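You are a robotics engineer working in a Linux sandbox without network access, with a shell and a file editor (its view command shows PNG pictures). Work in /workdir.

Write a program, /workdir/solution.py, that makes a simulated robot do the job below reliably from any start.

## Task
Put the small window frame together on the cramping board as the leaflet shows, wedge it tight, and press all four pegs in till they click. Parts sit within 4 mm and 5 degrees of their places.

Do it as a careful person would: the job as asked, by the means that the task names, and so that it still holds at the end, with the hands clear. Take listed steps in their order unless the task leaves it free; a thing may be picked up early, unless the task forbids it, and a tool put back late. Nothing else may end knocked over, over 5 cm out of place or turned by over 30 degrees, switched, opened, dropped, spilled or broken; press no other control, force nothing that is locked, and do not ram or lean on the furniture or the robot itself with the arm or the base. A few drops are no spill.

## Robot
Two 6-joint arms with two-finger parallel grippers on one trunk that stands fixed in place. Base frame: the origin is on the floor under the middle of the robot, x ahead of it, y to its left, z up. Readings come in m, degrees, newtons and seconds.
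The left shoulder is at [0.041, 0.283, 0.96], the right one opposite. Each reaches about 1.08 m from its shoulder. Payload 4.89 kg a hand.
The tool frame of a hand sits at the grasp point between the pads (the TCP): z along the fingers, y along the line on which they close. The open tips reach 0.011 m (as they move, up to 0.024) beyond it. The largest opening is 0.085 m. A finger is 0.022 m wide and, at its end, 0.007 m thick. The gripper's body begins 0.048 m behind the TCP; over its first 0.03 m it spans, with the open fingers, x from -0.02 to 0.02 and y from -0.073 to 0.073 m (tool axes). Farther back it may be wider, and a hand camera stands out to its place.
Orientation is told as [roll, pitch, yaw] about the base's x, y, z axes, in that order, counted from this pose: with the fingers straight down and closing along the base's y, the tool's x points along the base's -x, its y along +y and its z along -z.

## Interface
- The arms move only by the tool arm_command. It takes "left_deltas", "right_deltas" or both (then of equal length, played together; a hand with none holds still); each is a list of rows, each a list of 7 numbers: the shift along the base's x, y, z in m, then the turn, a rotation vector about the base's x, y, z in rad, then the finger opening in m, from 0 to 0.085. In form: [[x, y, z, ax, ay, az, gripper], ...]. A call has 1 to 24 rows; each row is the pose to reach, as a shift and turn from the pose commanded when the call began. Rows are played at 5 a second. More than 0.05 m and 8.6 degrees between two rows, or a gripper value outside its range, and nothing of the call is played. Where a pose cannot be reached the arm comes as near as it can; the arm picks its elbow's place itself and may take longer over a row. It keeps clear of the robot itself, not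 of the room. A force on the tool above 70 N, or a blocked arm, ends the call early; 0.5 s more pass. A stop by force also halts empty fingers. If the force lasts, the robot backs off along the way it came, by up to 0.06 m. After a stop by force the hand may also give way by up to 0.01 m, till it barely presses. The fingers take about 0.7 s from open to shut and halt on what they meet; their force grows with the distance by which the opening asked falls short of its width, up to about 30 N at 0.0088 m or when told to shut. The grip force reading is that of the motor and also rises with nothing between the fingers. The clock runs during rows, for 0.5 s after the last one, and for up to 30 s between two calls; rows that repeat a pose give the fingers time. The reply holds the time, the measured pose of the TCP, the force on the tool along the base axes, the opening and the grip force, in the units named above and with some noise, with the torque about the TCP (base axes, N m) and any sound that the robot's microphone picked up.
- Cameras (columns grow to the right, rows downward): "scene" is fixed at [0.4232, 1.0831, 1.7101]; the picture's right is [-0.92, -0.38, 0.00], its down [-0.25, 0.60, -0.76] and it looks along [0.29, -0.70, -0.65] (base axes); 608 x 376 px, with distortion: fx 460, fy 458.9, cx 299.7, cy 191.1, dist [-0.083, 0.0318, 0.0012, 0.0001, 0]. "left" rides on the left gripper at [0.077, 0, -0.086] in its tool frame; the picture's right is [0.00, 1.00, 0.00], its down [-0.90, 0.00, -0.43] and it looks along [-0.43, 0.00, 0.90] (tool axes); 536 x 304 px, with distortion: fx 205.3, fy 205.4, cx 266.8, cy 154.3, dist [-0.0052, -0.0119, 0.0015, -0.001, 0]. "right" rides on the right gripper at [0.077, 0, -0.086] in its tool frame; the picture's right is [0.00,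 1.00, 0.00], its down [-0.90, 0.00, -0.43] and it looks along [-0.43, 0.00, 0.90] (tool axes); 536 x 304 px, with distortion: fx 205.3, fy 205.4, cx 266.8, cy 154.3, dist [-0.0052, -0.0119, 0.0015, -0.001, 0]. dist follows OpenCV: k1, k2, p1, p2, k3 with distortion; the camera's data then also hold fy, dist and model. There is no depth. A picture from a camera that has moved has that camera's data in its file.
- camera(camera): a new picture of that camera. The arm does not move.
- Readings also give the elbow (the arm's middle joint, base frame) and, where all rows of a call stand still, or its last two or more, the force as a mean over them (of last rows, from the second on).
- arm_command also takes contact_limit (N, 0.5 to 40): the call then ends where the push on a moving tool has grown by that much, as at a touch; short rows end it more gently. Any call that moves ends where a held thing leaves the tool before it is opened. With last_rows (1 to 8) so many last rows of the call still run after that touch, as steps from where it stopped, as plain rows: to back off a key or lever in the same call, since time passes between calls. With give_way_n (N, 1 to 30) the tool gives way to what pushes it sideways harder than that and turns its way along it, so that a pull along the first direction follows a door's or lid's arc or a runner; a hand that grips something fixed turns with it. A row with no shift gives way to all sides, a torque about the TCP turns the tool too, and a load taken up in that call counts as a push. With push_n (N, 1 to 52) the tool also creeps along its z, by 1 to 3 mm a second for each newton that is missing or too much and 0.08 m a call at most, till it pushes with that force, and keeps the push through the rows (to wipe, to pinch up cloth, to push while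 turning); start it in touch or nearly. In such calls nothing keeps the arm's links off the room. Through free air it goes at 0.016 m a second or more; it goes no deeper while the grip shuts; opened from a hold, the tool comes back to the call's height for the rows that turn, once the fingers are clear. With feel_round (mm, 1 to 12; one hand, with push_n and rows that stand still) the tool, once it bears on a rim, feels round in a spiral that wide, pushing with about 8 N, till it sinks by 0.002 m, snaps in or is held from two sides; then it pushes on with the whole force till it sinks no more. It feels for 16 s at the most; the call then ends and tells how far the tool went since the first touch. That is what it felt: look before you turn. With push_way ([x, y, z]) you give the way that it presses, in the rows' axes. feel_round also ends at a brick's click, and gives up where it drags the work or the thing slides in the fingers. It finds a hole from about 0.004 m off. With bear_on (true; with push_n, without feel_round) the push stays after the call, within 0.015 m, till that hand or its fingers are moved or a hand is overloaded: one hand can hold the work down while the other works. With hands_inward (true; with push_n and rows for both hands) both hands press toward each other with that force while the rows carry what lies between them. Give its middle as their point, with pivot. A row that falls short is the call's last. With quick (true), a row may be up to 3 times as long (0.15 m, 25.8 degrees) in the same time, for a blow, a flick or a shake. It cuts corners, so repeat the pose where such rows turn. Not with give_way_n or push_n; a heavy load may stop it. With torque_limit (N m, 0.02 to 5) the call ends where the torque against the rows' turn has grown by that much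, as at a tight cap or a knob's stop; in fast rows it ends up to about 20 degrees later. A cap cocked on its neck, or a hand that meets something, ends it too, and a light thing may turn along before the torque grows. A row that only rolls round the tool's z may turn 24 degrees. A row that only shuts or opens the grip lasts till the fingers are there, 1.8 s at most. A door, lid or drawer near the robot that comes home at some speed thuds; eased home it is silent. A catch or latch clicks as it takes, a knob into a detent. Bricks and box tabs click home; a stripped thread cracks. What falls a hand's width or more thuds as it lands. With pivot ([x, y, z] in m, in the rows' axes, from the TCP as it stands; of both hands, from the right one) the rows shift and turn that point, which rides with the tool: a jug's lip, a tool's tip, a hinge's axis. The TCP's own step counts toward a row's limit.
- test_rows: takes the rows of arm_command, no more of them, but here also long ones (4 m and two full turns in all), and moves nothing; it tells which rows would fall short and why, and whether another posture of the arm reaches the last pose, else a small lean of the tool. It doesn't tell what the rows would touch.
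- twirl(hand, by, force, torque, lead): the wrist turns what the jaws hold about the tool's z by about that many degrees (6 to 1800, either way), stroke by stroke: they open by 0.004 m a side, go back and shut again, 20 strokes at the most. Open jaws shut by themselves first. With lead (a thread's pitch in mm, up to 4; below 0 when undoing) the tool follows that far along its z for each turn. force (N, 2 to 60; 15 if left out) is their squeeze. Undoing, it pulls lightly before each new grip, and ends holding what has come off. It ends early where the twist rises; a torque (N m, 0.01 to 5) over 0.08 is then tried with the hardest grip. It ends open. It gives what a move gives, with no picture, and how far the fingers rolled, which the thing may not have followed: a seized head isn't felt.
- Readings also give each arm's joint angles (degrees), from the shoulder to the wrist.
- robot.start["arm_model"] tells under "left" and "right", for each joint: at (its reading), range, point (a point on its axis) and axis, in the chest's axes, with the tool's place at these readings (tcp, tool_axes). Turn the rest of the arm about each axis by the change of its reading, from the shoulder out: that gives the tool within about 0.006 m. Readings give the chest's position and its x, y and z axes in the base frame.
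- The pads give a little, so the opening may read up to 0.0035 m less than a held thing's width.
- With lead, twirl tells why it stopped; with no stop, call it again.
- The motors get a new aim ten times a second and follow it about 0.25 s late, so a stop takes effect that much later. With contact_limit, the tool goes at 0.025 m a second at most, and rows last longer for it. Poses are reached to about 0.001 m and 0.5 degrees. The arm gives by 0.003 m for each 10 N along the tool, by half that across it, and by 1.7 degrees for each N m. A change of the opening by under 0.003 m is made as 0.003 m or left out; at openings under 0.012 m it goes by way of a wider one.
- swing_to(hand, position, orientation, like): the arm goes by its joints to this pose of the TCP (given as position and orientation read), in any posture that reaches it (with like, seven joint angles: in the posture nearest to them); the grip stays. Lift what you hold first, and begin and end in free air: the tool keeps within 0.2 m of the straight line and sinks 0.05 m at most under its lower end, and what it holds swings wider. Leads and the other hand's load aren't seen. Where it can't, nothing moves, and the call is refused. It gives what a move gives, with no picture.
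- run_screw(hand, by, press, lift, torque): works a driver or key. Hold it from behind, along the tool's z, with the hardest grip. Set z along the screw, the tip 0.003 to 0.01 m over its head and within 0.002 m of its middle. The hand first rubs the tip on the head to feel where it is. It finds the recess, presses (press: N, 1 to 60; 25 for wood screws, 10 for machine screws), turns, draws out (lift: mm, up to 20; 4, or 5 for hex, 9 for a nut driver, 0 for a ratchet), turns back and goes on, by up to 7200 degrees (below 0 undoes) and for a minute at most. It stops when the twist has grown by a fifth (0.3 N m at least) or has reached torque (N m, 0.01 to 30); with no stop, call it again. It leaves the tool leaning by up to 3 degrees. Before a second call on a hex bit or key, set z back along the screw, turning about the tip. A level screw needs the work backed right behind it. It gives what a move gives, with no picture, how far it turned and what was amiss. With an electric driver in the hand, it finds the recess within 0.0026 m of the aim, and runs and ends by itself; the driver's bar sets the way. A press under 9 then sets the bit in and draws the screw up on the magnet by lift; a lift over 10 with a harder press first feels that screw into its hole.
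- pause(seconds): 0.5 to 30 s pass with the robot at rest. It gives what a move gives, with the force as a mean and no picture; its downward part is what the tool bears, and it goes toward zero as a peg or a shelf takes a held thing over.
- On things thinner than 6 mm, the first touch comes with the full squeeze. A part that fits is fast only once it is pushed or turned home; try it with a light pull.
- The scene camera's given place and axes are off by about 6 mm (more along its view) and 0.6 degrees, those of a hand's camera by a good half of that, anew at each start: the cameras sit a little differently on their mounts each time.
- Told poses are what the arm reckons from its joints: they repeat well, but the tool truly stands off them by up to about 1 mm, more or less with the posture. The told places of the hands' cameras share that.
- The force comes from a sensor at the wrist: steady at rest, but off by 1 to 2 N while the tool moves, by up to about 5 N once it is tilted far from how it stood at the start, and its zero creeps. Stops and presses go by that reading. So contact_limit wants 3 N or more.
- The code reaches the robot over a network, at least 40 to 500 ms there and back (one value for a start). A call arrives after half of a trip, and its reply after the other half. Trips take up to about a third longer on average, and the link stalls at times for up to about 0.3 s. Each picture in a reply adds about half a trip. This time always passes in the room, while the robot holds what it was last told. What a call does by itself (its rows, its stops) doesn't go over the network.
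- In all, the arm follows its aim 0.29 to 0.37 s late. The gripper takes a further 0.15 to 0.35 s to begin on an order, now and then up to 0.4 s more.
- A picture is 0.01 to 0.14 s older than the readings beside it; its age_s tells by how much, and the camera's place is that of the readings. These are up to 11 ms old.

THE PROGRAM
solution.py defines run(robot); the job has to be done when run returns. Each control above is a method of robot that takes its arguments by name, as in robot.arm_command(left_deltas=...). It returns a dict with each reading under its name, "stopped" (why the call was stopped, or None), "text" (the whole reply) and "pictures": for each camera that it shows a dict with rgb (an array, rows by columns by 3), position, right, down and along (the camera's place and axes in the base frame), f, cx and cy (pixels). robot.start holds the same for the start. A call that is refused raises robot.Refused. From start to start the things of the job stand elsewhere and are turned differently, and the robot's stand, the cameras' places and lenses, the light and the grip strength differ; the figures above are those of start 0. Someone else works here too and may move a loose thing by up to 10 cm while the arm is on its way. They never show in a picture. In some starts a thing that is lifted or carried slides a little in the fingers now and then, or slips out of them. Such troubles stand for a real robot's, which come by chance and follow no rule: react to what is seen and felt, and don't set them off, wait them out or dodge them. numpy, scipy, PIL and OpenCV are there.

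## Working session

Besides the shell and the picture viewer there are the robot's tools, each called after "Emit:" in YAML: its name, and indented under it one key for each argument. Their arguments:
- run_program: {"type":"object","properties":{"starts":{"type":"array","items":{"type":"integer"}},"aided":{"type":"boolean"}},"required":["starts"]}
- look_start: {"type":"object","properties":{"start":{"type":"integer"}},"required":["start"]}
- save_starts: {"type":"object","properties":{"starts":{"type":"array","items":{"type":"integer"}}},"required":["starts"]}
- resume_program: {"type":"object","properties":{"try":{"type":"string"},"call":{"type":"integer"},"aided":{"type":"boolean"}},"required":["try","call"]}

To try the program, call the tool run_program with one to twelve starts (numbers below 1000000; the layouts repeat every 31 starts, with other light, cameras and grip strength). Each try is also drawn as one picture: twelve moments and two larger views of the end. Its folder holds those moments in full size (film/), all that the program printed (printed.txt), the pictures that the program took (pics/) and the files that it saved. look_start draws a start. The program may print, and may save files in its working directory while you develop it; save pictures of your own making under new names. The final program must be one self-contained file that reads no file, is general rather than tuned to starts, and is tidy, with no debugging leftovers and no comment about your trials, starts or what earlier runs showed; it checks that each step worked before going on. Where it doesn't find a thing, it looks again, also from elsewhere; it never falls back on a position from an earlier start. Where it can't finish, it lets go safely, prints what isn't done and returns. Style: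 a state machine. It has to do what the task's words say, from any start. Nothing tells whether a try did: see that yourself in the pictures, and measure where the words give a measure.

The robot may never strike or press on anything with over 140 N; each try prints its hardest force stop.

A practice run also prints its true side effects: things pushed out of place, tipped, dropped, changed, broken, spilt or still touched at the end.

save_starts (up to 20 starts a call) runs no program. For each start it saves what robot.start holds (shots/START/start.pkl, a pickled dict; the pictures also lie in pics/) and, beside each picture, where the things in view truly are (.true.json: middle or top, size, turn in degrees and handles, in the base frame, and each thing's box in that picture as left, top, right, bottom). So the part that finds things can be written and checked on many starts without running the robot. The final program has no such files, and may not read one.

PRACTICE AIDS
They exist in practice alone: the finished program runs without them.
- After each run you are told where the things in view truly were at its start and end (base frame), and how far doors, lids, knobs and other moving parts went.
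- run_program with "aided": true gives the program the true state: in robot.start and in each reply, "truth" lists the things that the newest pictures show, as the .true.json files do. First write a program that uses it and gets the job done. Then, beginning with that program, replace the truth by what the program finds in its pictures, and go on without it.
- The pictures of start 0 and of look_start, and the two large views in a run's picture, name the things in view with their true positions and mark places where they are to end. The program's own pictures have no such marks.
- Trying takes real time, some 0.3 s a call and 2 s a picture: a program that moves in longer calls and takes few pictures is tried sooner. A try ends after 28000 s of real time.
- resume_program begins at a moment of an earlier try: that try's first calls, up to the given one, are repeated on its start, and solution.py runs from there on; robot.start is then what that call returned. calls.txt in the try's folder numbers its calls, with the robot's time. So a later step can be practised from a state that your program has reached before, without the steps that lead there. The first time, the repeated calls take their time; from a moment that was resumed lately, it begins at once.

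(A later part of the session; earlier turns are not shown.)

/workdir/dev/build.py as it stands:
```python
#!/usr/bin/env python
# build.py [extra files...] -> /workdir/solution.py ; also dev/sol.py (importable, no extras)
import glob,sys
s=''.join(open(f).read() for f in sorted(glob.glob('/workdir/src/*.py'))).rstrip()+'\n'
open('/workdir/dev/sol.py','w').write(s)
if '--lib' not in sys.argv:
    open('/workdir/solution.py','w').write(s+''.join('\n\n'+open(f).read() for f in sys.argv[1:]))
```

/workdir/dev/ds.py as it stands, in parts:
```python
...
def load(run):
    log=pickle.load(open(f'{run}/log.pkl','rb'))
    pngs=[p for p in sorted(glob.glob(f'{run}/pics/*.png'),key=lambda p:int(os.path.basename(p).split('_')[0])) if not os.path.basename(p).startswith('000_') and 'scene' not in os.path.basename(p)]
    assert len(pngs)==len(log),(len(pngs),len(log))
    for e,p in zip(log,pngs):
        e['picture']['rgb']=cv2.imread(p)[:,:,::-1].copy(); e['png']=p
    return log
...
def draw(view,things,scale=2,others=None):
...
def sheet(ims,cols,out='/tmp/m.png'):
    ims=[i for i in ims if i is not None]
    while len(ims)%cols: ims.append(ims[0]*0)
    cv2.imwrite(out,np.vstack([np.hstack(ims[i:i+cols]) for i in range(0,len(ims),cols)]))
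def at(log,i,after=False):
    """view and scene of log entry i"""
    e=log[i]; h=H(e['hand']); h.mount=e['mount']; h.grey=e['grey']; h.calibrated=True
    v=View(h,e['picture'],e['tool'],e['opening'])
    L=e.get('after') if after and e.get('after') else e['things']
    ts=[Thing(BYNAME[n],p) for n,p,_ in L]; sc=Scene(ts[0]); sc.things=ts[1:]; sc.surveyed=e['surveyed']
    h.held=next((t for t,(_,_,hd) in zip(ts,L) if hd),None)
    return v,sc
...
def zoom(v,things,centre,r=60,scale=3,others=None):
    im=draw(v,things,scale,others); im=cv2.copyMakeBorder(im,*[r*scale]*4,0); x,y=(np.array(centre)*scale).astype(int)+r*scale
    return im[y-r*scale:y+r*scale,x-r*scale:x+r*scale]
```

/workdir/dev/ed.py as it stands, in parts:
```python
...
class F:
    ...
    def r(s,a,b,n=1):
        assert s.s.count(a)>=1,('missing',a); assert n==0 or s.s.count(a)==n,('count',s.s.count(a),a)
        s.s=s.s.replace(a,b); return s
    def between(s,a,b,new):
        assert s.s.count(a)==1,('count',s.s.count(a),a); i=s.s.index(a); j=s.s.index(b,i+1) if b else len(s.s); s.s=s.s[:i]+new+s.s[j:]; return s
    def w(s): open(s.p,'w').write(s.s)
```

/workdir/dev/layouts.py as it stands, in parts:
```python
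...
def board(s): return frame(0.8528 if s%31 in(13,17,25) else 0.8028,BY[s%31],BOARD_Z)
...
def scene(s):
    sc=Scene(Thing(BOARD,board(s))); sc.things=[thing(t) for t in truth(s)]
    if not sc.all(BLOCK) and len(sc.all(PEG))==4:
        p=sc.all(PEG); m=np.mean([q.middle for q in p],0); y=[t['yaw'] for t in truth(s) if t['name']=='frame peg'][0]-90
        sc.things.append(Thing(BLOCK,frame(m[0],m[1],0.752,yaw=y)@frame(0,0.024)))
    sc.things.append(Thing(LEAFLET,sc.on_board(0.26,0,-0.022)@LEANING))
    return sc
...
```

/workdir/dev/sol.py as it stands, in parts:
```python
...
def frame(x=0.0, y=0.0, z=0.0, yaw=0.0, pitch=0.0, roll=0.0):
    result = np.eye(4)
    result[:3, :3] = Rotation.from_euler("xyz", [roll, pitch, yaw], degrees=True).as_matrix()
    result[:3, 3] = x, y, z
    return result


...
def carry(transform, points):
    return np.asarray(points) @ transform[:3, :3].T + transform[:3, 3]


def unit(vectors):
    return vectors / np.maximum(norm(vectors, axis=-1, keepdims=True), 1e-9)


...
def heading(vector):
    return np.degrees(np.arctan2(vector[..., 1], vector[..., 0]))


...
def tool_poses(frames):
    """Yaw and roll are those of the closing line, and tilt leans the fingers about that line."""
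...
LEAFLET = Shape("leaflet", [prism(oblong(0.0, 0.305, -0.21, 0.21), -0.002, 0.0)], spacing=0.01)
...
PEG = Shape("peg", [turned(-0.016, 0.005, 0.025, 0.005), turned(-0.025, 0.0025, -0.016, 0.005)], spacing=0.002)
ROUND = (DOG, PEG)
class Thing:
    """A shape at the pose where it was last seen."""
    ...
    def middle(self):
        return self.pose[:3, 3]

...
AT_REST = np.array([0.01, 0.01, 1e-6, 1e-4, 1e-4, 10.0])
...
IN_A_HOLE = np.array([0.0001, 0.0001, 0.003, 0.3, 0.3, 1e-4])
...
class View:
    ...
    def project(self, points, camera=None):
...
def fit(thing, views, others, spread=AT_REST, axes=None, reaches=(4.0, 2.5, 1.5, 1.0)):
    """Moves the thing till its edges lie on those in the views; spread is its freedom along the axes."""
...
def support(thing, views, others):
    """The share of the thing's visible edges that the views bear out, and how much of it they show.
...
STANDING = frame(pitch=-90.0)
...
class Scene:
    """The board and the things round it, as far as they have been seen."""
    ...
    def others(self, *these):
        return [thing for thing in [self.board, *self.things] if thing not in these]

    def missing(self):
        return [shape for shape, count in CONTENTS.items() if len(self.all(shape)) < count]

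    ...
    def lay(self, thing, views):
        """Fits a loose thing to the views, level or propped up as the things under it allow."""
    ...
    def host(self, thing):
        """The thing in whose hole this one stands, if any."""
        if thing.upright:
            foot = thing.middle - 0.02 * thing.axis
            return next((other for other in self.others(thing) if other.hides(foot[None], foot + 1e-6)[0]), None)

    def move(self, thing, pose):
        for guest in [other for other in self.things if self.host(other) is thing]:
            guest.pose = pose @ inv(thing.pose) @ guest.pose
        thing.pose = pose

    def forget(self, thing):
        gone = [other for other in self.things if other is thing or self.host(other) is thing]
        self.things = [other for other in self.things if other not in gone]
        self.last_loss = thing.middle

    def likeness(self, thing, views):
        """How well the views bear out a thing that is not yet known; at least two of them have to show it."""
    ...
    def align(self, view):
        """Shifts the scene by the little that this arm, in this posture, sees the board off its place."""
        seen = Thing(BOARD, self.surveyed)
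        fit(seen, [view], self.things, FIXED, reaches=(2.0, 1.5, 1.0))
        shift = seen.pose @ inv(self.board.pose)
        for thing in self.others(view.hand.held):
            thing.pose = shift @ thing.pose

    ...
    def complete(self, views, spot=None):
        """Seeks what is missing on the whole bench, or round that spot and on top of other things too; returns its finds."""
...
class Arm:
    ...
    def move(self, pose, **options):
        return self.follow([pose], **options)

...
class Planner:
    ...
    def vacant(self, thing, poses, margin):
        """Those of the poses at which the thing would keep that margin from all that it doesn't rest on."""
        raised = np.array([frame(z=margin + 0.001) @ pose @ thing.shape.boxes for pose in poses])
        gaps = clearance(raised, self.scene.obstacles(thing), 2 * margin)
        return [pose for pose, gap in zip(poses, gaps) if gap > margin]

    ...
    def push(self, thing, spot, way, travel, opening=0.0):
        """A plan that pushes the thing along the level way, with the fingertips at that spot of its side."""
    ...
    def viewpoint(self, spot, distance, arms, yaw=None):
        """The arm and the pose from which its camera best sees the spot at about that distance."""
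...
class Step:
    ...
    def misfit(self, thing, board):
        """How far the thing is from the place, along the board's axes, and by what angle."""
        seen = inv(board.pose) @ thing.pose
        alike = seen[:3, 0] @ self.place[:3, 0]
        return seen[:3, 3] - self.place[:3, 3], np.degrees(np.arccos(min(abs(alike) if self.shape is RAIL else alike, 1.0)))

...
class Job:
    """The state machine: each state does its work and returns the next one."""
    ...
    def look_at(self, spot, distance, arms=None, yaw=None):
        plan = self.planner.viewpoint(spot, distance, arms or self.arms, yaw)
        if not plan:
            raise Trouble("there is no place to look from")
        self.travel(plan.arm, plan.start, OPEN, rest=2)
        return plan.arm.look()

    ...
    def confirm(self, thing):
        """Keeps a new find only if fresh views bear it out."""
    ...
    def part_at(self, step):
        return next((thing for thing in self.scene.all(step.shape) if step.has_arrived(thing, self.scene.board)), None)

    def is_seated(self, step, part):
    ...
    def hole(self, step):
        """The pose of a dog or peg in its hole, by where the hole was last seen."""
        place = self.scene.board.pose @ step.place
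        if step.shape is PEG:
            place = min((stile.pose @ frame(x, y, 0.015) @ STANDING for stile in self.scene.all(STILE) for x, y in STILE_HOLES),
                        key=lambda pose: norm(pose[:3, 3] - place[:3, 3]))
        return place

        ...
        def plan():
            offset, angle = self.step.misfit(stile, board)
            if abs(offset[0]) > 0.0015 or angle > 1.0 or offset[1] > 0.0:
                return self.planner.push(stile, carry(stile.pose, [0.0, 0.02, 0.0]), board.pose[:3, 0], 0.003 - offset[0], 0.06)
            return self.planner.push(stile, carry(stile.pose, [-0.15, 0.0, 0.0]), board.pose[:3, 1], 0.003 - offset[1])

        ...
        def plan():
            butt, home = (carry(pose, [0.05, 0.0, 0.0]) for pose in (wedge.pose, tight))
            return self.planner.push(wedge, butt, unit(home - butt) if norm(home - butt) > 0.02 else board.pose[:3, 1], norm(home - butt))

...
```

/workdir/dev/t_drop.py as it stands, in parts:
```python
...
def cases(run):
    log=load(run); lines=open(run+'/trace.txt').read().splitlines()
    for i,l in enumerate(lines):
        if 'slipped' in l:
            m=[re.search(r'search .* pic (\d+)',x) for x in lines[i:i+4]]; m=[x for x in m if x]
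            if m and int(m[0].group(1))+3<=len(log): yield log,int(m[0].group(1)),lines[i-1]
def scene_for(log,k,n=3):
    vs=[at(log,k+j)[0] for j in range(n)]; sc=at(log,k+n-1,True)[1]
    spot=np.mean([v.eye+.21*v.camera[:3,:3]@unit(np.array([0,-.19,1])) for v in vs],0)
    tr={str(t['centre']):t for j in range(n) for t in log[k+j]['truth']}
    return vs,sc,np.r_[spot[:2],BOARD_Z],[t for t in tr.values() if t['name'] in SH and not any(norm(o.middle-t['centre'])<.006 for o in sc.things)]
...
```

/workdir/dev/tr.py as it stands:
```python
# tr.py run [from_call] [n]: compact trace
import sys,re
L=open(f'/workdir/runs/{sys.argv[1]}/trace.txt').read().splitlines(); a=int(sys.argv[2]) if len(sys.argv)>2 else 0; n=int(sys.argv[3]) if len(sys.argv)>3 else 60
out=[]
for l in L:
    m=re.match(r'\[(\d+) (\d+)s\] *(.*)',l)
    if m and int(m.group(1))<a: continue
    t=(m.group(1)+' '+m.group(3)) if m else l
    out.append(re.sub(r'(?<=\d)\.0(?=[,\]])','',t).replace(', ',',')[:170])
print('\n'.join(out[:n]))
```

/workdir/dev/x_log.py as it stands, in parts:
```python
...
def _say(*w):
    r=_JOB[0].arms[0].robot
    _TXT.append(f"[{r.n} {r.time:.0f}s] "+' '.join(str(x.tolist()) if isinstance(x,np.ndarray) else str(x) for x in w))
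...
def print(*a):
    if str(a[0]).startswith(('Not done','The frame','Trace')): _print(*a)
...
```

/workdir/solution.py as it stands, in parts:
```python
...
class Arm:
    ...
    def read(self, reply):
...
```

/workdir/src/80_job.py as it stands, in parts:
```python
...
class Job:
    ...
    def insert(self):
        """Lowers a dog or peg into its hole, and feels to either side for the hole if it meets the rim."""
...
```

```bash
cd /workdir && for d in runs/01[3-9]_*; do n=$(grep -c "left the tool" $d/trace.txt 2>/dev/null); s=$(grep -E "steady" $d/trace.txt 2>/dev/null | python -c "
import sys,re
k=0
for l in sys.stdin:
    v=re.findall(r'\[([^\]]*)\]',l)
    a=[float(x) for x in v[1].split(',')]; b=[float(x) for x in v[2].split(',')]
    k+= abs(a[2])>3 or abs(b[1])>3
print(k)"); m=$(grep -c -E "not where it was|has been moved" $d/trace.txt 2>/dev/null); echo -n "$(basename $d):slip$n/slide$s/moved$m  "; done; echo; grep -h -B1 -A1 "left the tool" runs/01[3-9]_*/trace.txt | grep TROUBLE | cut -c1-100
```

```text
013_start1:slip0/slide2/moved0  013_start17:slip0/slide1/moved0  014_start0:slip1/slide0/moved0  014_start1:slip0/slide0/moved1  014_start17:slip0/slide0/moved4  015_start0:slip2/slide0/moved0  015_start3:slip0/slide0/moved0  015_start5:slip0/slide0/moved0  015_start6:slip0/slide0/moved0  015_start8:slip0/slide0/moved0  015_start9:slip2/slide0/moved0  016_start13:slip0/slide2/moved0  016_start16:slip0/slide0/moved0  016_start2:slip0/slide0/moved0  016_start3:slip0/slide0/moved0  016_start5:slip0/slide0/moved0  016_start6:slip0/slide0/moved0  016_start7:slip0/slide0/moved0  016_start9:slip1/slide1/moved2  017_start0:slip0/slide0/moved0  017_start1:slip0/slide0/moved0  017_start10:slip0/slide0/moved0  017_start11:slip0/slide0/moved0  017_start12:slip0/slide0/moved0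  017_start14:slip0/slide0/moved0  017_start15:slip0/slide0/moved0  017_start16:slip0/slide0/moved0  017_start4:slip0/slide1/moved0  017_start8:slip1/slide0/moved0  018_start0:slip0/slide0/moved1  018_start10:slip0/slide0/moved0  018_start11:slip0/slide0/moved1  018_start12:slip0/slide0/moved0  018_start14:slip0/slide1/moved0  018_start15:slip0/slide0/moved0  018_start16:slip0/slide0/moved0  018_start17:slip0/slide0/moved0  018_start4:slip0/slide0/moved0  018_start8:slip0/slide2/moved0  019_start8:slip0/slide0/moved0  
[43 98s]   TROUBLE the stile slipped from the fingers
[226 425s]   TROUBLE the wedge slipped from the fingers
[239 447s]   TROUBLE the wedge slipped from the fingers
[190 388s]   TROUBLE the dog slipped from the fingers
[381 758s]   TROUBLE the peg slipped from the fingers
[199 418s]   TROUBLE the dog slipped from the fingers
```

```bash
cd /workdir && python dev/tr.py 018_start0 30 44 | grep -v found; python dev/tr.py 018_start4 70 12;  python dev/tr.py 018_start17 85 12
```

```text
37 bring far stile pic 17
40 plan left transfer 0.1 [0.8,0.254,0.77,-13.961,0,-0.003] [0.802,0.001,0.792,-90.142,-0,-0]
45 grip 40.1 0.99 0.23
45 put_down far stile pic 19
48 steady 1.1 1.1 [0,0,0] [-0,0,0]
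50 down 0.3
55 square_up far stile [-104.9,-18.6,0] 0.3 pic 21
61 drive True [-36.5,0.3,-0.9] [0.3,0.5,0.6]
65 lost stile [0.907,-0,0.777] (0.28,0.75) pic 22
65 search far stile pic 23
78 confirm stile [0.883,0,0.777] 0.91
78 square_up far stile [-25,-19.7,0] 0.4 pic 28
80 lost stile [0.883,-0,0.777] (0.18,0.77) pic 28
80 TROUBLE the stile is not where it was
80 recover far stile pic 29
81 search far stile pic 29
93 confirm stile [0.825,0.028,0.777] 0.92
93 square_up far stile [-82.6,8.4,-0] 1.3 pic 34
99 drive True [-58.2,0.1,-0.5] [-0.5,0.3,0.3]
103 lost stile [0.908,0.028,0.777] (0.18,0.6) pic 35
103 search far stile pic 36
116 confirm stile [0.867,0.029,0.777] 0.97
116 square_up far stile [-40.7,8.6,-0] 6.2 pic 41
122 drive True [-42.5,-0.6,0.2] [-1.9,0.6,0.9]
126 lost stile [0.907,0.028,0.777] (0.22,0.71) pic 42
126 search far stile pic 43
138 confirm stile [0.878,0.031,0.777] 0.99
75 drive True [0.7,-9.3,0.1] [0,-0.9,-0.4]
79 bring left rail pic 25
81 plan right transfer 0.1 [0.715,-0.23,0.769,-12.791,5,-0] [0.776,0.116,0.791,0.038,5,-0]
84 TROUBLE the fingers came down on something
84 recover left rail pic 26
89 lost rail [0.717,-0.23,0.755] (0.07,0.82) pic 27
89 search left rail pic 28
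95 found rail [0.691,-0.28,0.755] [-0.98,0.2,0] 0.97 pic 30
99 confirm rail [0.691,-0.28,0.755] 0.96
99 bring left rail pic 33
101 plan right transfer 0.1 [0.689,-0.28,0.769,-11.743,5,-0] [0.776,0.116,0.791,0.028,5,-0]
106 grip 44.1 0.9 0.46
85 drive True [-8.2,-0.1,-0] [-0.7,-0.9,0.4]
89 square_up far stile [0.1,-19.8,-0] 0.1 pic 30
95 TROUBLE the fingers came down on something
95 recover far stile pic 31
100 square_up far stile [0.3,-19.3,-0] 0.1 pic 33
105 TROUBLE the fingers came down on something
105 recover far stile pic 34
110 square_up far stile [0.3,-19.4,-0] 0.1 pic 36
117 drive True [0.5,-8.8,-0.1] [-0.8,-0.9,1.2]
121 bring left rail pic 38
123 plan right transfer 0.4 [0.794,-0.225,0.769,1.399,15,-0] [0.825,0.115,0.791,0.016,15,0]
128 grip 44.0 0.79 0.61
```

```bash
cd /workdir/dev && export OMP_NUM_THREADS=1 && sed -n '90,96p' ../runs/018_start17/calls.txt | cut -c1-420; sed -n '60,63p' ../runs/018_start0/calls.txt | cut -c1-300; cat > /tmp/c.py <<'EOF'
from ds import *
ims=[]
for run,pics in (('018_start0',(21,22)),('018_start17',(30,31))):
    log=load('/workdir/runs/'+run)
    for i in pics:
        v,sc=at(log,i); ims.append(draw(v,sc.things,1,sc.others())); print(run,i,np.round(tool_poses(v.tool),3))
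sheet(ims,2)
EOF
PYTHONPATH=. python /tmp/c.py
```

```text
90 215.2 s arm_command
91 219.4 s arm_command
92 219.6 s camera
93 221.2 s arm_command
94 223.8 s arm_command
95 226.2 s arm_command
96 227.6 s arm_command
60 132.9 s arm_command
61 137.5 s arm_command
62 139.2 s arm_command
63 140.6 s arm_commandTraceback (most recent call last):
  File "/tmp/c.py", line 1, in <module>
    from ds import *
  File "/workdir/dev/ds.py", line 3, in <module>
    from layouts import *
  File "/workdir/dev/layouts.py", line 2, in <module>
    from sol import *
  File "/workdir/dev/sol.py", line 9, in <module>
    import cv2
ModuleNotFoundError: No module named 'cv2'
```

View /tmp/m.png

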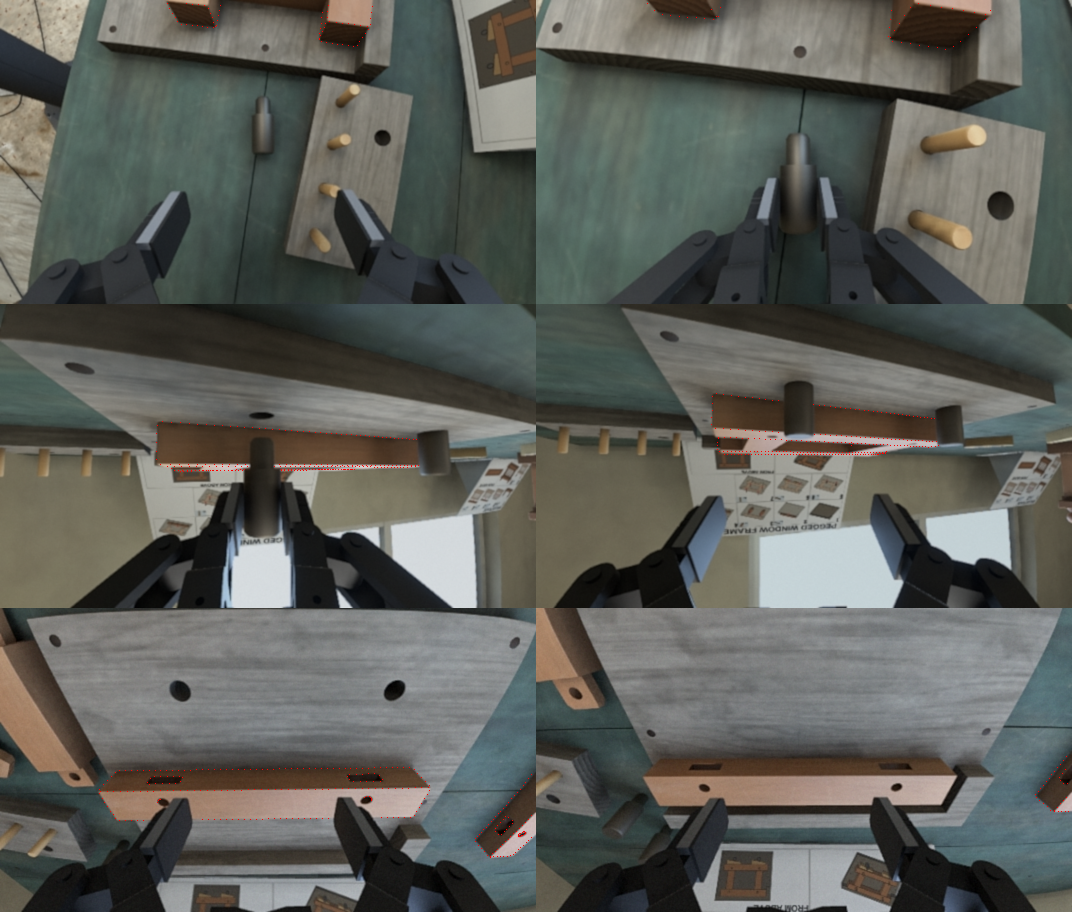

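```bash
cd /workdir/dev && export OMP_NUM_THREADS=1 && cp /tmp/c.py c_.py && python c_.py
```

```text
018_start0 21 [ 0.747  0.     0.855 -0.342  9.935 -0.021]
018_start0 22 [ 0.831  0.     0.87  -0.346  9.93  -0.03 ]
018_start17 30 [ 9.3500e-01 -1.7100e-01  8.5400e-01  6.3000e-02  1.5011e+01  1.3000e-02]
018_start17 31 [ 9.4100e-01 -9.0000e-03  8.8600e-01  3.0047e+01  2.5162e+01 -2.8000e-02]
```

View /tmp/m.png

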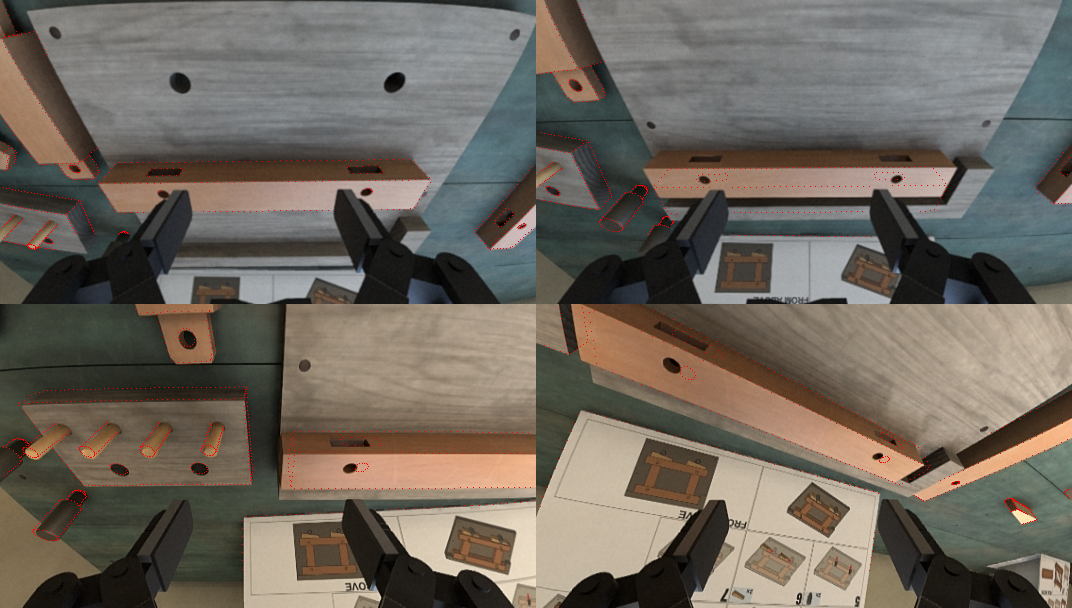

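```bash
cd /workdir && cat dev/ed.py && cat > /tmp/e.py <<'EOF'
import sys; sys.path.insert(0,'/workdir/dev')
from ed import F
F(20).r('''        self.shape, self.pose = shape, pose
''','''        self.shape, self.pose = shape, pose
        self.is_fast = False
''').w()
F(40).r('IN_A_HOLE = np.array([0.0001, 0.0001, 0.003, 0.3, 0.3, 1e-4])','IN_A_HOLE = np.array([0.0007, 0.0007, 0.003, 1e-4, 1e-4, 1e-4])'
).r('''    def shows(self, points, things):''','''    def can_place(self, thing):
        """Whether the thing is near, and not seen at so flat an angle that its place would be vague."""
        return norm(thing.corners - self.eye, axis=1).min() < 0.33 and (thing.upright or unit(self.eye - thing.middle)[2] > 0.42)

    def shows(self, points, things):''').w()
F(50).r('''        self.things, self.phantoms = [], []
        self.last_loss = board.middle
''','''        self.things, self.phantoms, self.lost = [], [], []
''').between('    def forget(self, thing):','    def likeness(','''    def forget(self, thing):
        if not thing.is_fast:
            guests = [other for other in self.things if self.host(other) is thing]
            self.things = [other for other in self.things if other is not thing and other not in guests]
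            self.lost += [*guests, thing]

''').between('    def refresh(self, view, *targets):','    def complete(','''    def locate(self, thing, views, widely):
        """The thing as the views show it, near where it was last seen."""
        others, trials = self.others(thing), []
        if self.host(thing):
            trial = Thing(thing.shape, thing.pose)
            fit(trial, views, others, IN_A_HOLE, reaches=(3.0, 2.0, 1.5, 1.0))
            return Thing(thing.shape, frame(z=trial.middle[2] - thing.middle[2]) @ thing.pose)
        turn = frame(yaw=heading(thing.axis))
        for shift in itertools.product(*[(0.0, 0.011, -0.011) if widely else (0.0,)] * 2, [0.0]):
            trial = Thing(thing.shape, frame(*carry(turn, shift)) @ thing.pose)
            fit(trial, views, others, AT_REST, reaches=(3.0, 2.0, 1.5, 1.0))
            trials.append((support(trial, views, others)[0] - any(shift) * (0.12 if thing.shape in ROUND else 0.04), trial))
        return max(trials, key=lambda each: each[0])[1]

    def refresh(self, view, *targets):
        """Measures the targets, follows what has moved and forgets what is gone; returns the things it saw."""
        if view.can_place(self.board):
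            self.align(view)
        seen = []
        for thing in sorted(self.things, key=lambda each: each.shape in ROUND):
            if thing.shape is LEAFLET or thing is view.hand.held or thing not in self.things or not view.can_place(thing):
                continue
            others, trial = self.others(thing), self.locate(thing, [view], thing in targets and not thing.is_fast)
            share, shown = support(trial, [view], others)
            thing.note = round(float(share), 2), round(shown, 2)
            if share > 0.55 and shown > 0.2:
                if thing in targets or not self.host(thing) and share > support(thing, [view], others)[0] + 0.1:
                    self.move(thing, trial.pose)
                seen.append(thing)
            elif share < 0.35 and shown > (0.33 if thing.upright else 0.5):
                self.forget(thing)
        return seen

    def recall(self, views):
        """Takes back the lost things that the views show to be about where they were."""
        for thing in reversed(self.lost):
            thing.pose = self.locate(thing, views, True).pose
            thing.note = round(self.likeness(thing, views), 2)
            if thing.shape in self.missing() and self.likeness(thing, views) > (0.55 if self.host(thing) else 0.8):
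                self.things.append(thing)
        self.lost = []

''').r('''                    thing = Thing(shape, host.pose @ frame(x, y, height) @ STANDING)
                    fit(thing, views, self.others(), IN_A_HOLE, reaches=(2.0, 1.0))
''','''                    thing = self.locate(Thing(shape, host.pose @ frame(x, y, height) @ STANDING), views, False)
''').w()
EOF
python /tmp/e.py && sed -n '/def search/,/def choose/p' src/80_job.py | head -5
```

```text
import glob
class F:
    def __init__(s,n): s.p=glob.glob(f'/workdir/src/{n}*.py')[0] if str(n).isdigit() else n; s.s=open(s.p).read()
    def r(s,a,b,n=1):
        assert s.s.count(a)>=1,('missing',a); assert n==0 or s.s.count(a)==n,('count',s.s.count(a),a)
        s.s=s.s.replace(a,b); return s
    def between(s,a,b,new):
        assert s.s.count(a)==1,('count',s.s.count(a),a); i=s.s.index(a); j=s.s.index(b,i+1) if b else len(s.s); s.s=s.s[:i]+new+s.s[j:]; return s
    def w(s): open(s.p,'w').write(s.s)
    def search(self):
        """Looks over the bench, from where a thing was last seen outwards, till nothing is missing."""
        scene, views = self.scene, []
        loss = np.r_[scene.last_loss[:2], BOARD_Z]
        spots = sorted((scene.on_board(x, y)[:3, 3] for x, y in SEARCH), key=lambda spot: norm(spot - loss))
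```

```bash
cd /workdir && cat > /tmp/e.py <<'EOF'
import sys; sys.path.insert(0,'/workdir/dev')
from ed import F
F(50).r('''        self.things, self.phantoms, self.lost = [], [], []
''','''        self.things, self.phantoms, self.lost = [], [], []
        self.last_loss = board.middle
''').r('''            self.lost += [*guests, thing]
''','''            self.lost += [*guests, thing]
            self.last_loss = thing.middle
''').w()
F('/workdir/dev/t_refresh.py').r("norm(th.corners-v.eye,axis=1).min()>.33","not v.can_place(th)").r("fit(tr,[v],oth,IN_A_HOLE if sc.host(th) else AT_REST,reaches=(3.,2.,1.5,1.))","tr=sc.locate(th,[v],True)").r("sc.align(v)","v.can_place(sc.board) and sc.align(v)").r("01[678]_*","01[68]_*").w()
EOF
python /tmp/e.py && python dev/build.py --lib && cd dev && export OMP_NUM_THREADS=1 && time python t_refresh.py && cat > /tmp/b.py <<'EOF'
import pickle,numpy as np
R=pickle.load(open('/tmp/refresh.pkl','rb'))
for r in R:
    r['ea']=np.inf if r['a'] is None else np.linalg.norm(r['a'][:3]); r['eb']=np.inf if r['b'] is None else np.linalg.norm(r['b'][:3])
def key(r): return (r['shape'],'up' if r['up'] else 'flat','host' if r['host'] else '', 'high' if r['shape']=='peg' and r['z']>.785 else '')
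for k in sorted({key(r) for r in R}):
    g=[r for r in R if key(r)==k and r['ea']<3 and r['sh']>.2 and r['s']>.55]
    w=[r for r in R if key(r)==k and 3<r['ea']<20 and r['sh']>.2 and r['s']>.55]
    if g: print(k,len(g),'err',np.round(np.percentile([r['eb'] for r in g],[50,95,99,100]),1),'n>4mm',sum(r['eb']>4 for r in g),'| was wrong',len(w),'still',sum(r['eb']>3 for r in w))
for r in R:
    if r['ea']<3 and r['sh']>.2 and r['s']>.55 and r['eb']>5: print(r['run'],r['pic'],r['shape'],np.round(r['b'],1),[round(float(r[k]),2) for k in ('s0','s','sh','el','dist')])
EOF
python /tmp/b.py | head -50
```

```text
8566
('dog', 'flat', '', '') 83 err [0.8 2.2 3.5 4.2] n>4mm 1 | was wrong 6 still 3
('dog', 'up', '', '') 244 err [0.9 2.6 3.3 4. ] n>4mm 0 | was wrong 17 still 10
('dog', 'up', 'host', '') 450 err [2.  5.2 7.7 9.3] n>4mm 30 | was wrong 35 still 22
('peg', 'flat', '', '') 46 err [1.6 2.3 2.5 2.5] n>4mm 0 | was wrong 0 still 0
('peg', 'up', 'host', '') 1275 err [1.3 2.5 4.2 6.2] n>4mm 15 | was wrong 20 still 11
('peg', 'up', 'host', 'high') 359 err [1.5 2.5 4.1 5. ] n>4mm 6 | was wrong 4 still 3
('peg block', 'flat', '', '') 880 err [1.2 2.2 2.9 8.2] n>4mm 4 | was wrong 7 still 0
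('rail', 'flat', '', '') 1530 err [ 1.1  2.5  3.1 14.2] n>4mm 3 | was wrong 11 still 2
('stile', 'flat', '', '') 1788 err [ 1.1  2.1  2.9 13.2] n>4mm 12 | was wrong 32 still 1
('wedge', 'flat', '', '') 776 err [ 1.1  2.3  4.2 12.2] n>4mm 9 | was wrong 20 still 1
016_start13 18 stile [-11.8   0.9   0.    0.2] [0.25, 1.0, 0.3, 0.81, 0.13]
016_start13 63 dog [-1.9  1.4 -5.2  0. ] [0.88, 0.85, 0.26, 0.98, 0.19]
016_start13 83 dog [ 0.4  0.1 -7.1  0. ] [0.78, 0.78, 0.27, 0.98, 0.18]
016_start13 103 dog [ 0.5  0.8 -9.2  0. ] [0.65, 0.99, 0.28, 0.99, 0.18]
016_start13 109 dog [ 0.3  0.4 -8.   0. ] [0.47, 0.74, 0.27, 0.98, 0.18]
/016_start2 60 rail [10.5 -1.4  0.  -0.4] [0.91, 0.89, 0.22, 0.53, 0.24]
/016_start2 60 dog [ 1.1 -0.3 -6.5  0. ] [0.46, 0.7, 0.27, 0.98, 0.13]
/016_start2 100 dog [ 0.7  0.2 -5.1  0. ] [0.87, 0.94, 0.24, 1.0, 0.21]
/016_start3 56 rail [14.2 -0.3  0.  -0.5] [0.95, 0.8, 0.23, 0.54, 0.24]
/016_start3 56 dog [ 2.1  0.7 -7.2  0. ] [0.71, 0.7, 0.27, 0.97, 0.13]
/016_start3 65 dog [ 1.7  0.5 -7.7  0. ] [0.93, 1.05, 0.27, 0.98, 0.18]
/016_start3 87 dog [ 0.8  1.1 -6.2  0. ] [0.89, 0.86, 0.26, 0.99, 0.22]
/016_start3 93 dog [ 1.   1.1 -6.4  0. ] [0.79, 0.81, 0.26, 0.98, 0.22]
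/016_start3 94 dog [ 0.9  1.2 -7.4  0. ] [0.7, 0.77, 0.26, 0.98, 0.19]
/016_start3 95 dog [ 1.   1.  -7.4  0. ] [0.72, 0.94, 0.28, 1.0, 0.21]
/016_start3 96 dog [ 0.7  1.1 -8.   0. ] [0.5, 0.71, 0.26, 0.99, 0.22]
/016_start5 18 stile [-10.7   0.9  -0.   -0.7] [0.71, 1.0, 0.24, 0.79, 0.13]
/016_start5 27 stile [12.1 -0.2 -0.  -0.6] [0.95, 1.0, 0.22, 0.52, 0.28]
/016_start5 92 dog [ 0.7 -0.4 -5.8  0. ] [0.71, 0.73, 0.26, 0.97, 0.17]
/016_start5 93 dog [ 0.8 -0.2 -5.2  0. ] [0.72, 0.64, 0.26, 0.97, 0.18]
/016_start6 60 dog [ 1.4 -0.5 -6.   0. ] [0.88, 0.84, 0.26, 0.98, 0.19]
/016_start6 94 dog [ 1.2  0.1 -6.2  0. ] [0.87, 0.88, 0.26, 0.98, 0.2]
/016_start6 101 dog [ 0.7 -0.2 -5.8  0. ] [0.97, 0.96, 0.31, 1.0, 0.22]
/016_start7 24 stile [ 1.7 10.  -0.   0.4] [0.15, 1.0, 0.24, 0.86, 0.13]
/016_start7 66 dog [ 0.3  1.4 -6.7  0. ] [0.6, 0.73, 0.26, 0.96, 0.17]
/016_start7 106 dog [ 0.3  1.3 -7.2  0. ] [0.95, 1.06, 0.31, 0.99, 0.18]
/016_start7 111 dog [ 0.6  1.2 -8.   0. ] [0.73, 0.94, 0.27, 0.99, 0.18]
/016_start9 66 peg [ 0.8  0.7 -6.1  0. ] [0.8, 0.6, 0.41, 0.98, 0.15]
018_start10 34 stile [5.6 0.1 0.  0.1] [0.77, 1.0, 0.36, 0.67, 0.22]
018_start11 18 stile [-10.4  -2.4   0.   -0.1] [0.33, 1.0, 0.21, 0.96, 0.13]
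018_start11 104 peg block [-0.3  7.9 -0.   0.3] [0.76, 0.93, 0.3, 0.62, 0.38]
018_start11 152 peg block [ 0.   8.2 -0.   0.6] [0.75, 0.91, 0.29, 0.62, 0.38]
018_start11 200 peg block [-0.1  8.1 -0.   0.4] [0.77, 0.94, 0.28, 0.62, 0.38]
018_start11 250 peg block [-0.5  8.  -0.   0. ] [0.74, 0.92, 0.29, 0.62, 0.38]
018_start12 47 stile [-13.1  -1.1   0.   -0.1] [0.28, 1.0, 0.21, 0.96, 0.13]
018_start12 54 peg [-1.3  0.3 -5.5  0. ] [0.6, 0.9, 0.5, 1.0, 0.1]
018_start12 104 peg [-1.3 -0.2 -5.1  0. ] [0.99, 1.0, 0.44, 1.0, 0.19]
018_start14 87 dog [-0.4  0.2 -7.1  0. ] [0.82, 0.87, 0.26, 0.98, 0.19]
018_start15 59 peg [-1.2 -1.2 -5.7  0. ] [0.65, 0.7, 0.54, 0.94, 0.2]
018_start17 57 stile [-5.4  0.7  0.   0. ] [0.88, 1.0, 0.31, 0.64, 0.22]
real	8m55.363s
user	15m15.136s
sys	0m6.964s
```

```bash
cd /workdir && cat > /tmp/e.py <<'EOF'
import sys; sys.path.insert(0,'/workdir/dev')
from ed import F
F(50).between('    def locate(self, thing, views, widely):','    def refresh(','''    def locate(self, thing, views, widely):
        """The thing as the views show it, near where it was last seen. In a hole it can only stand higher or lower."""
        others, trials = self.others(thing), []
        if self.host(thing):
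            trial = Thing(thing.shape, thing.pose)
            fit(trial, [view for view in views if view.steepness(thing) < 0.92], others, IN_A_HOLE, reaches=(3.0, 2.0, 1.5, 1.0))
            return Thing(thing.shape, frame(z=trial.middle[2] - thing.middle[2]) @ thing.pose)
        steps = (0.0, 0.011, -0.011) if widely and support(thing, views, others)[1] > 0.45 else (0.0,)
        for shift in itertools.product(steps, steps, [0.0]):
            trial = Thing(thing.shape, frame(*carry(frame(yaw=heading(thing.axis)), shift)) @ thing.pose)
            fit(trial, views, others, AT_REST, reaches=(3.0, 2.0, 1.5, 1.0))
            trials.append((support(trial, views, others)[0] - any(shift) * (0.12 if thing.shape in ROUND else 0.04), trial))
        return max(trials, key=lambda each: each[0])[1]

''').r("thing in targets and not thing.is_fast)","thing in targets and not thing.is_fast)").w()
F(40).r('''    def can_place(self, thing):''','''    def steepness(self, thing):
        """The sine of the angle at which the camera looks down on the thing."""
        return unit(self.eye - thing.middle)[2]

    def can_place(self, thing):''').r("(thing.upright or unit(self.eye - thing.middle)[2] > 0.42)","(thing.upright or self.steepness(thing) > 0.42)").w()
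F(80).r('''        scene = self.scene
        scene.things.remove(thing)
        if self.planner.viewpoint(thing.middle, 0.17, self.arms):
            views = [self.look_at(thing.middle, 0.17, yaw=yaw) for yaw in (-40.0, 40.0)]
            if not scene.host(thing):
                scene.lay(thing, views)
''','''        scene = self.scene
        scene.things.remove(thing)
        if self.planner.viewpoint(thing.middle, 0.17, self.arms):
            views = [self.look_at(thing.middle, 0.17, yaw=yaw) for yaw in (-50.0, 10.0, 60.0)]
            scene.lay(thing, views)
''').r('''                for thing in scene.complete(views, spot):
                    self.confirm(thing)
''','''                scene.recall(views)
                for thing in scene.complete(views, spot):
                    if not scene.host(thing):
                        self.confirm(thing)
''').r('''            step.done = bool(self.part) and self.is_seated(step, self.part)
            if not step.done:
''','''            step.done = bool(self.part) and self.is_seated(step, self.part)
            if step.done:
                self.part.is_fast = self.steps[7].done
            else:
''').r('''        if not -0.006 < arm.width - plan.width < 0.003:
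            raise''','''        if not -0.006 < arm.width - plan.width < 0.003:
            if arm.width < arm.opening + 0.003:
                self.scene.forget(thing)
                self.scene.phantoms.append(thing)
            raise''').r('''        offset, _ = self.step.misfit(stile, board)
        stile.pose = board.pose @ frame(y=offset[1] * (push.opening > 0)) @ self.step.place
''','''        offset, _ = self.step.misfit(stile, board)
        short = max(0.0, (push.end[:3] - push.arm.pose[:3]) @ way - 0.003)
        stile.pose = frame(*-short * way) @ board.pose @ frame(y=offset[1] * (push.opening > 0)) @ self.step.place
''').r('''        """Pushes the far stile against the fence, or along it against the end stop."""
        stile, board = self.part, self.scene.board
''','''        """Pushes the far stile against the fence, or along it against the end stop."""
        stile, board = self.part, self.scene.board
        if carry(inv(board.pose), stile.corners)[:, 1].max() > 0.1515 and self.planner.vacant(stile, [stile.pose], 0.0005):
            return self.bring
''').r('''        taken = [self.part_at(other) for other in self.steps]
''','''        taken = [self.part_at(other) for other in self.steps if other is not step]
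''').r('''        self.step.clicked, part.pose = arm.clicks > clicks, self.hole(self.step)
''','''        part.pose, self.step.clicked = self.hole(self.step), arm.clicks > clicks
        part.is_fast = self.step.clicked
''').w()
F('/workdir/dev/x_log.py').r('''Job.note=lambda''','''_recall=Scene.recall
def _lrc(self,views):
    L=list(self.lost); _recall(self,views)
    for t in L: _say('  recall',t.shape.name,np.round(t.middle,3),t.note,t in self.things)
Scene.recall=_lrc
Job.note=lambda''').w()
EOF
python /tmp/e.py && python dev/build.py --lib; grep -h " press " runs/016*/trace.txt | awk '{print $4,$NF}' | sort | uniq -c | sort -k2,2 -k3n | awk '{printf "%s:%s(%s) ",$2,$3,$1}'
```

```text
1:-0.0(1) 1:0.1(2) 1:0.2(2) 1:0.3(4) 1:0.4(2) 1:0.5(3) 1:0.6(4) 1:0.7(2) 1:0.8(2) 1:0.9(2) 
```

```bash
cd /workdir && cat > /tmp/e.py <<'EOF'
import sys; sys.path.insert(0,'/workdir/dev')
from ed import F
F(80).r('''        part.pose, self.step.clicked = self.hole(self.step), arm.clicks > clicks
''','''        is_home = part.shape is PEG and self.step.tries > 3 and arm.pose[2] < floor + 0.0075
        part.pose, self.step.clicked = self.hole(self.step), arm.clicks > clicks or is_home
''').w()
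EOF
python /tmp/e.py && python dev/build.py --lib; cd dev; export OMP_NUM_THREADS=1; cat > c_.py <<'EOF'
from t_drop import *
ims=[]
for run,calls in (('018_start14',(473,)),('018_start12',(243,400,469)),('018_start10',(269,))):
    for log,k,line in cases('/workdir/runs/'+run):
        if int(line[1:].split()[0]) in calls:
            vs,sc,spot,lost=scene_for(log,k)
            name=line.split()[3]; t=min([t for t in lost if name in t['name']],key=lambda t:norm(spot-t['centre']))
            print(run,k,t['centre'],t['yaw'],t['tilt'])
            ims+=[zoom(v,[],v.project(np.array([t['centre']]))[0],r=45,scale=3) for v in vs]
sheet(ims,6)
EOF
python c_.py
```

```text
018_start14 115 [0.91, -0.008, 0.797] -36.0 90
018_start12 65 [0.691, -0.043, 0.774] 86.0 90
018_start12 102 [0.895, -0.255, 0.787] 27.0 0
018_start12 123 [0.796, -0.024, 0.782] -90.0 46
018_start10 74 [0.889, -0.137, 0.822] 24.0 0
```

View /tmp/m.png

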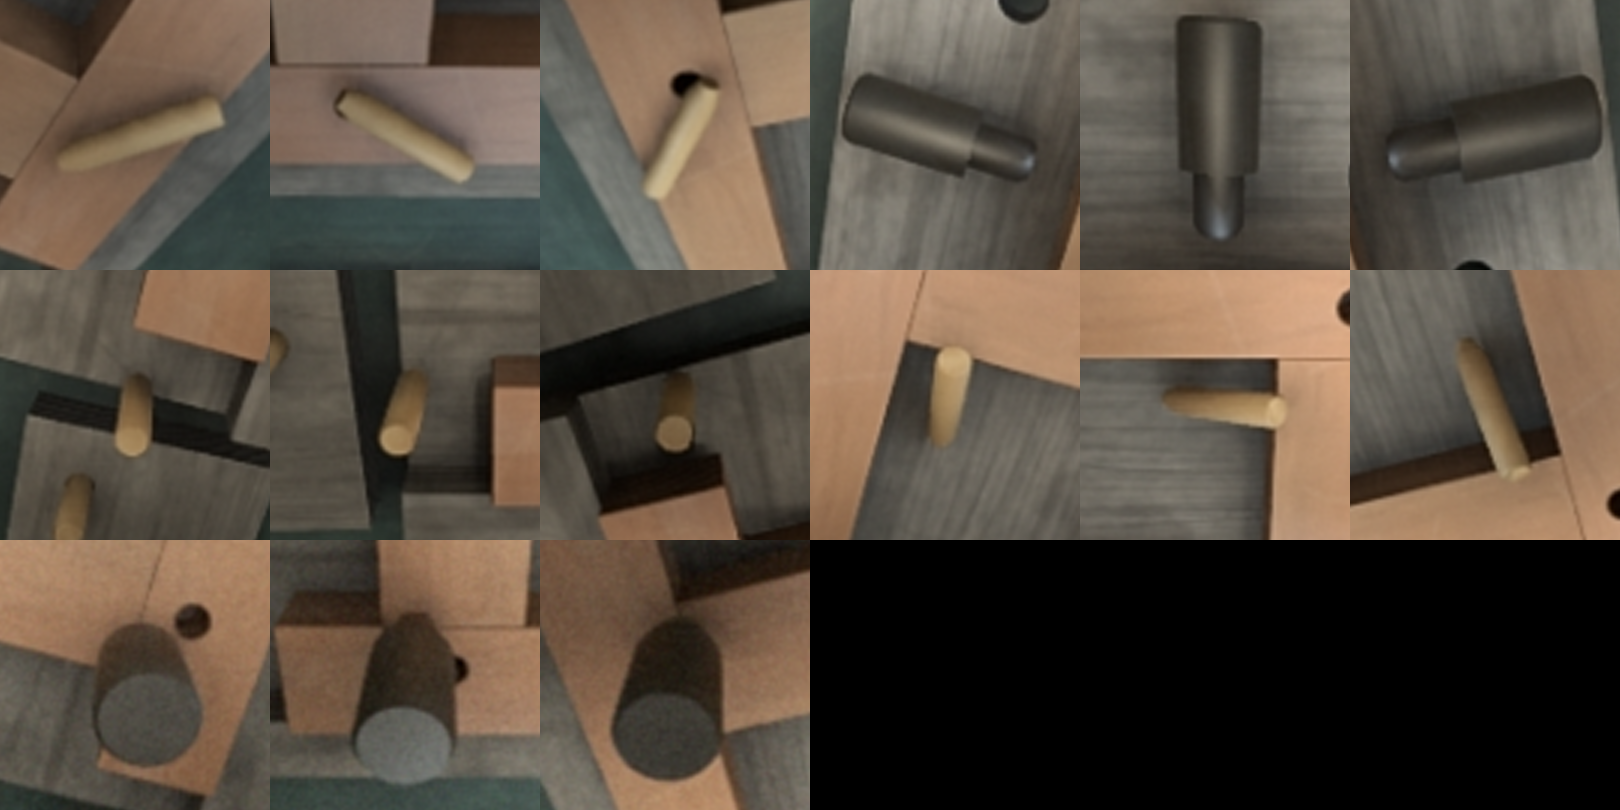

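```bash
cd /workdir && python dev/build.py dev/x_log.py && python -c "import ast;ast.parse(open('solution.py').read())"
```

```text
(no output)
```

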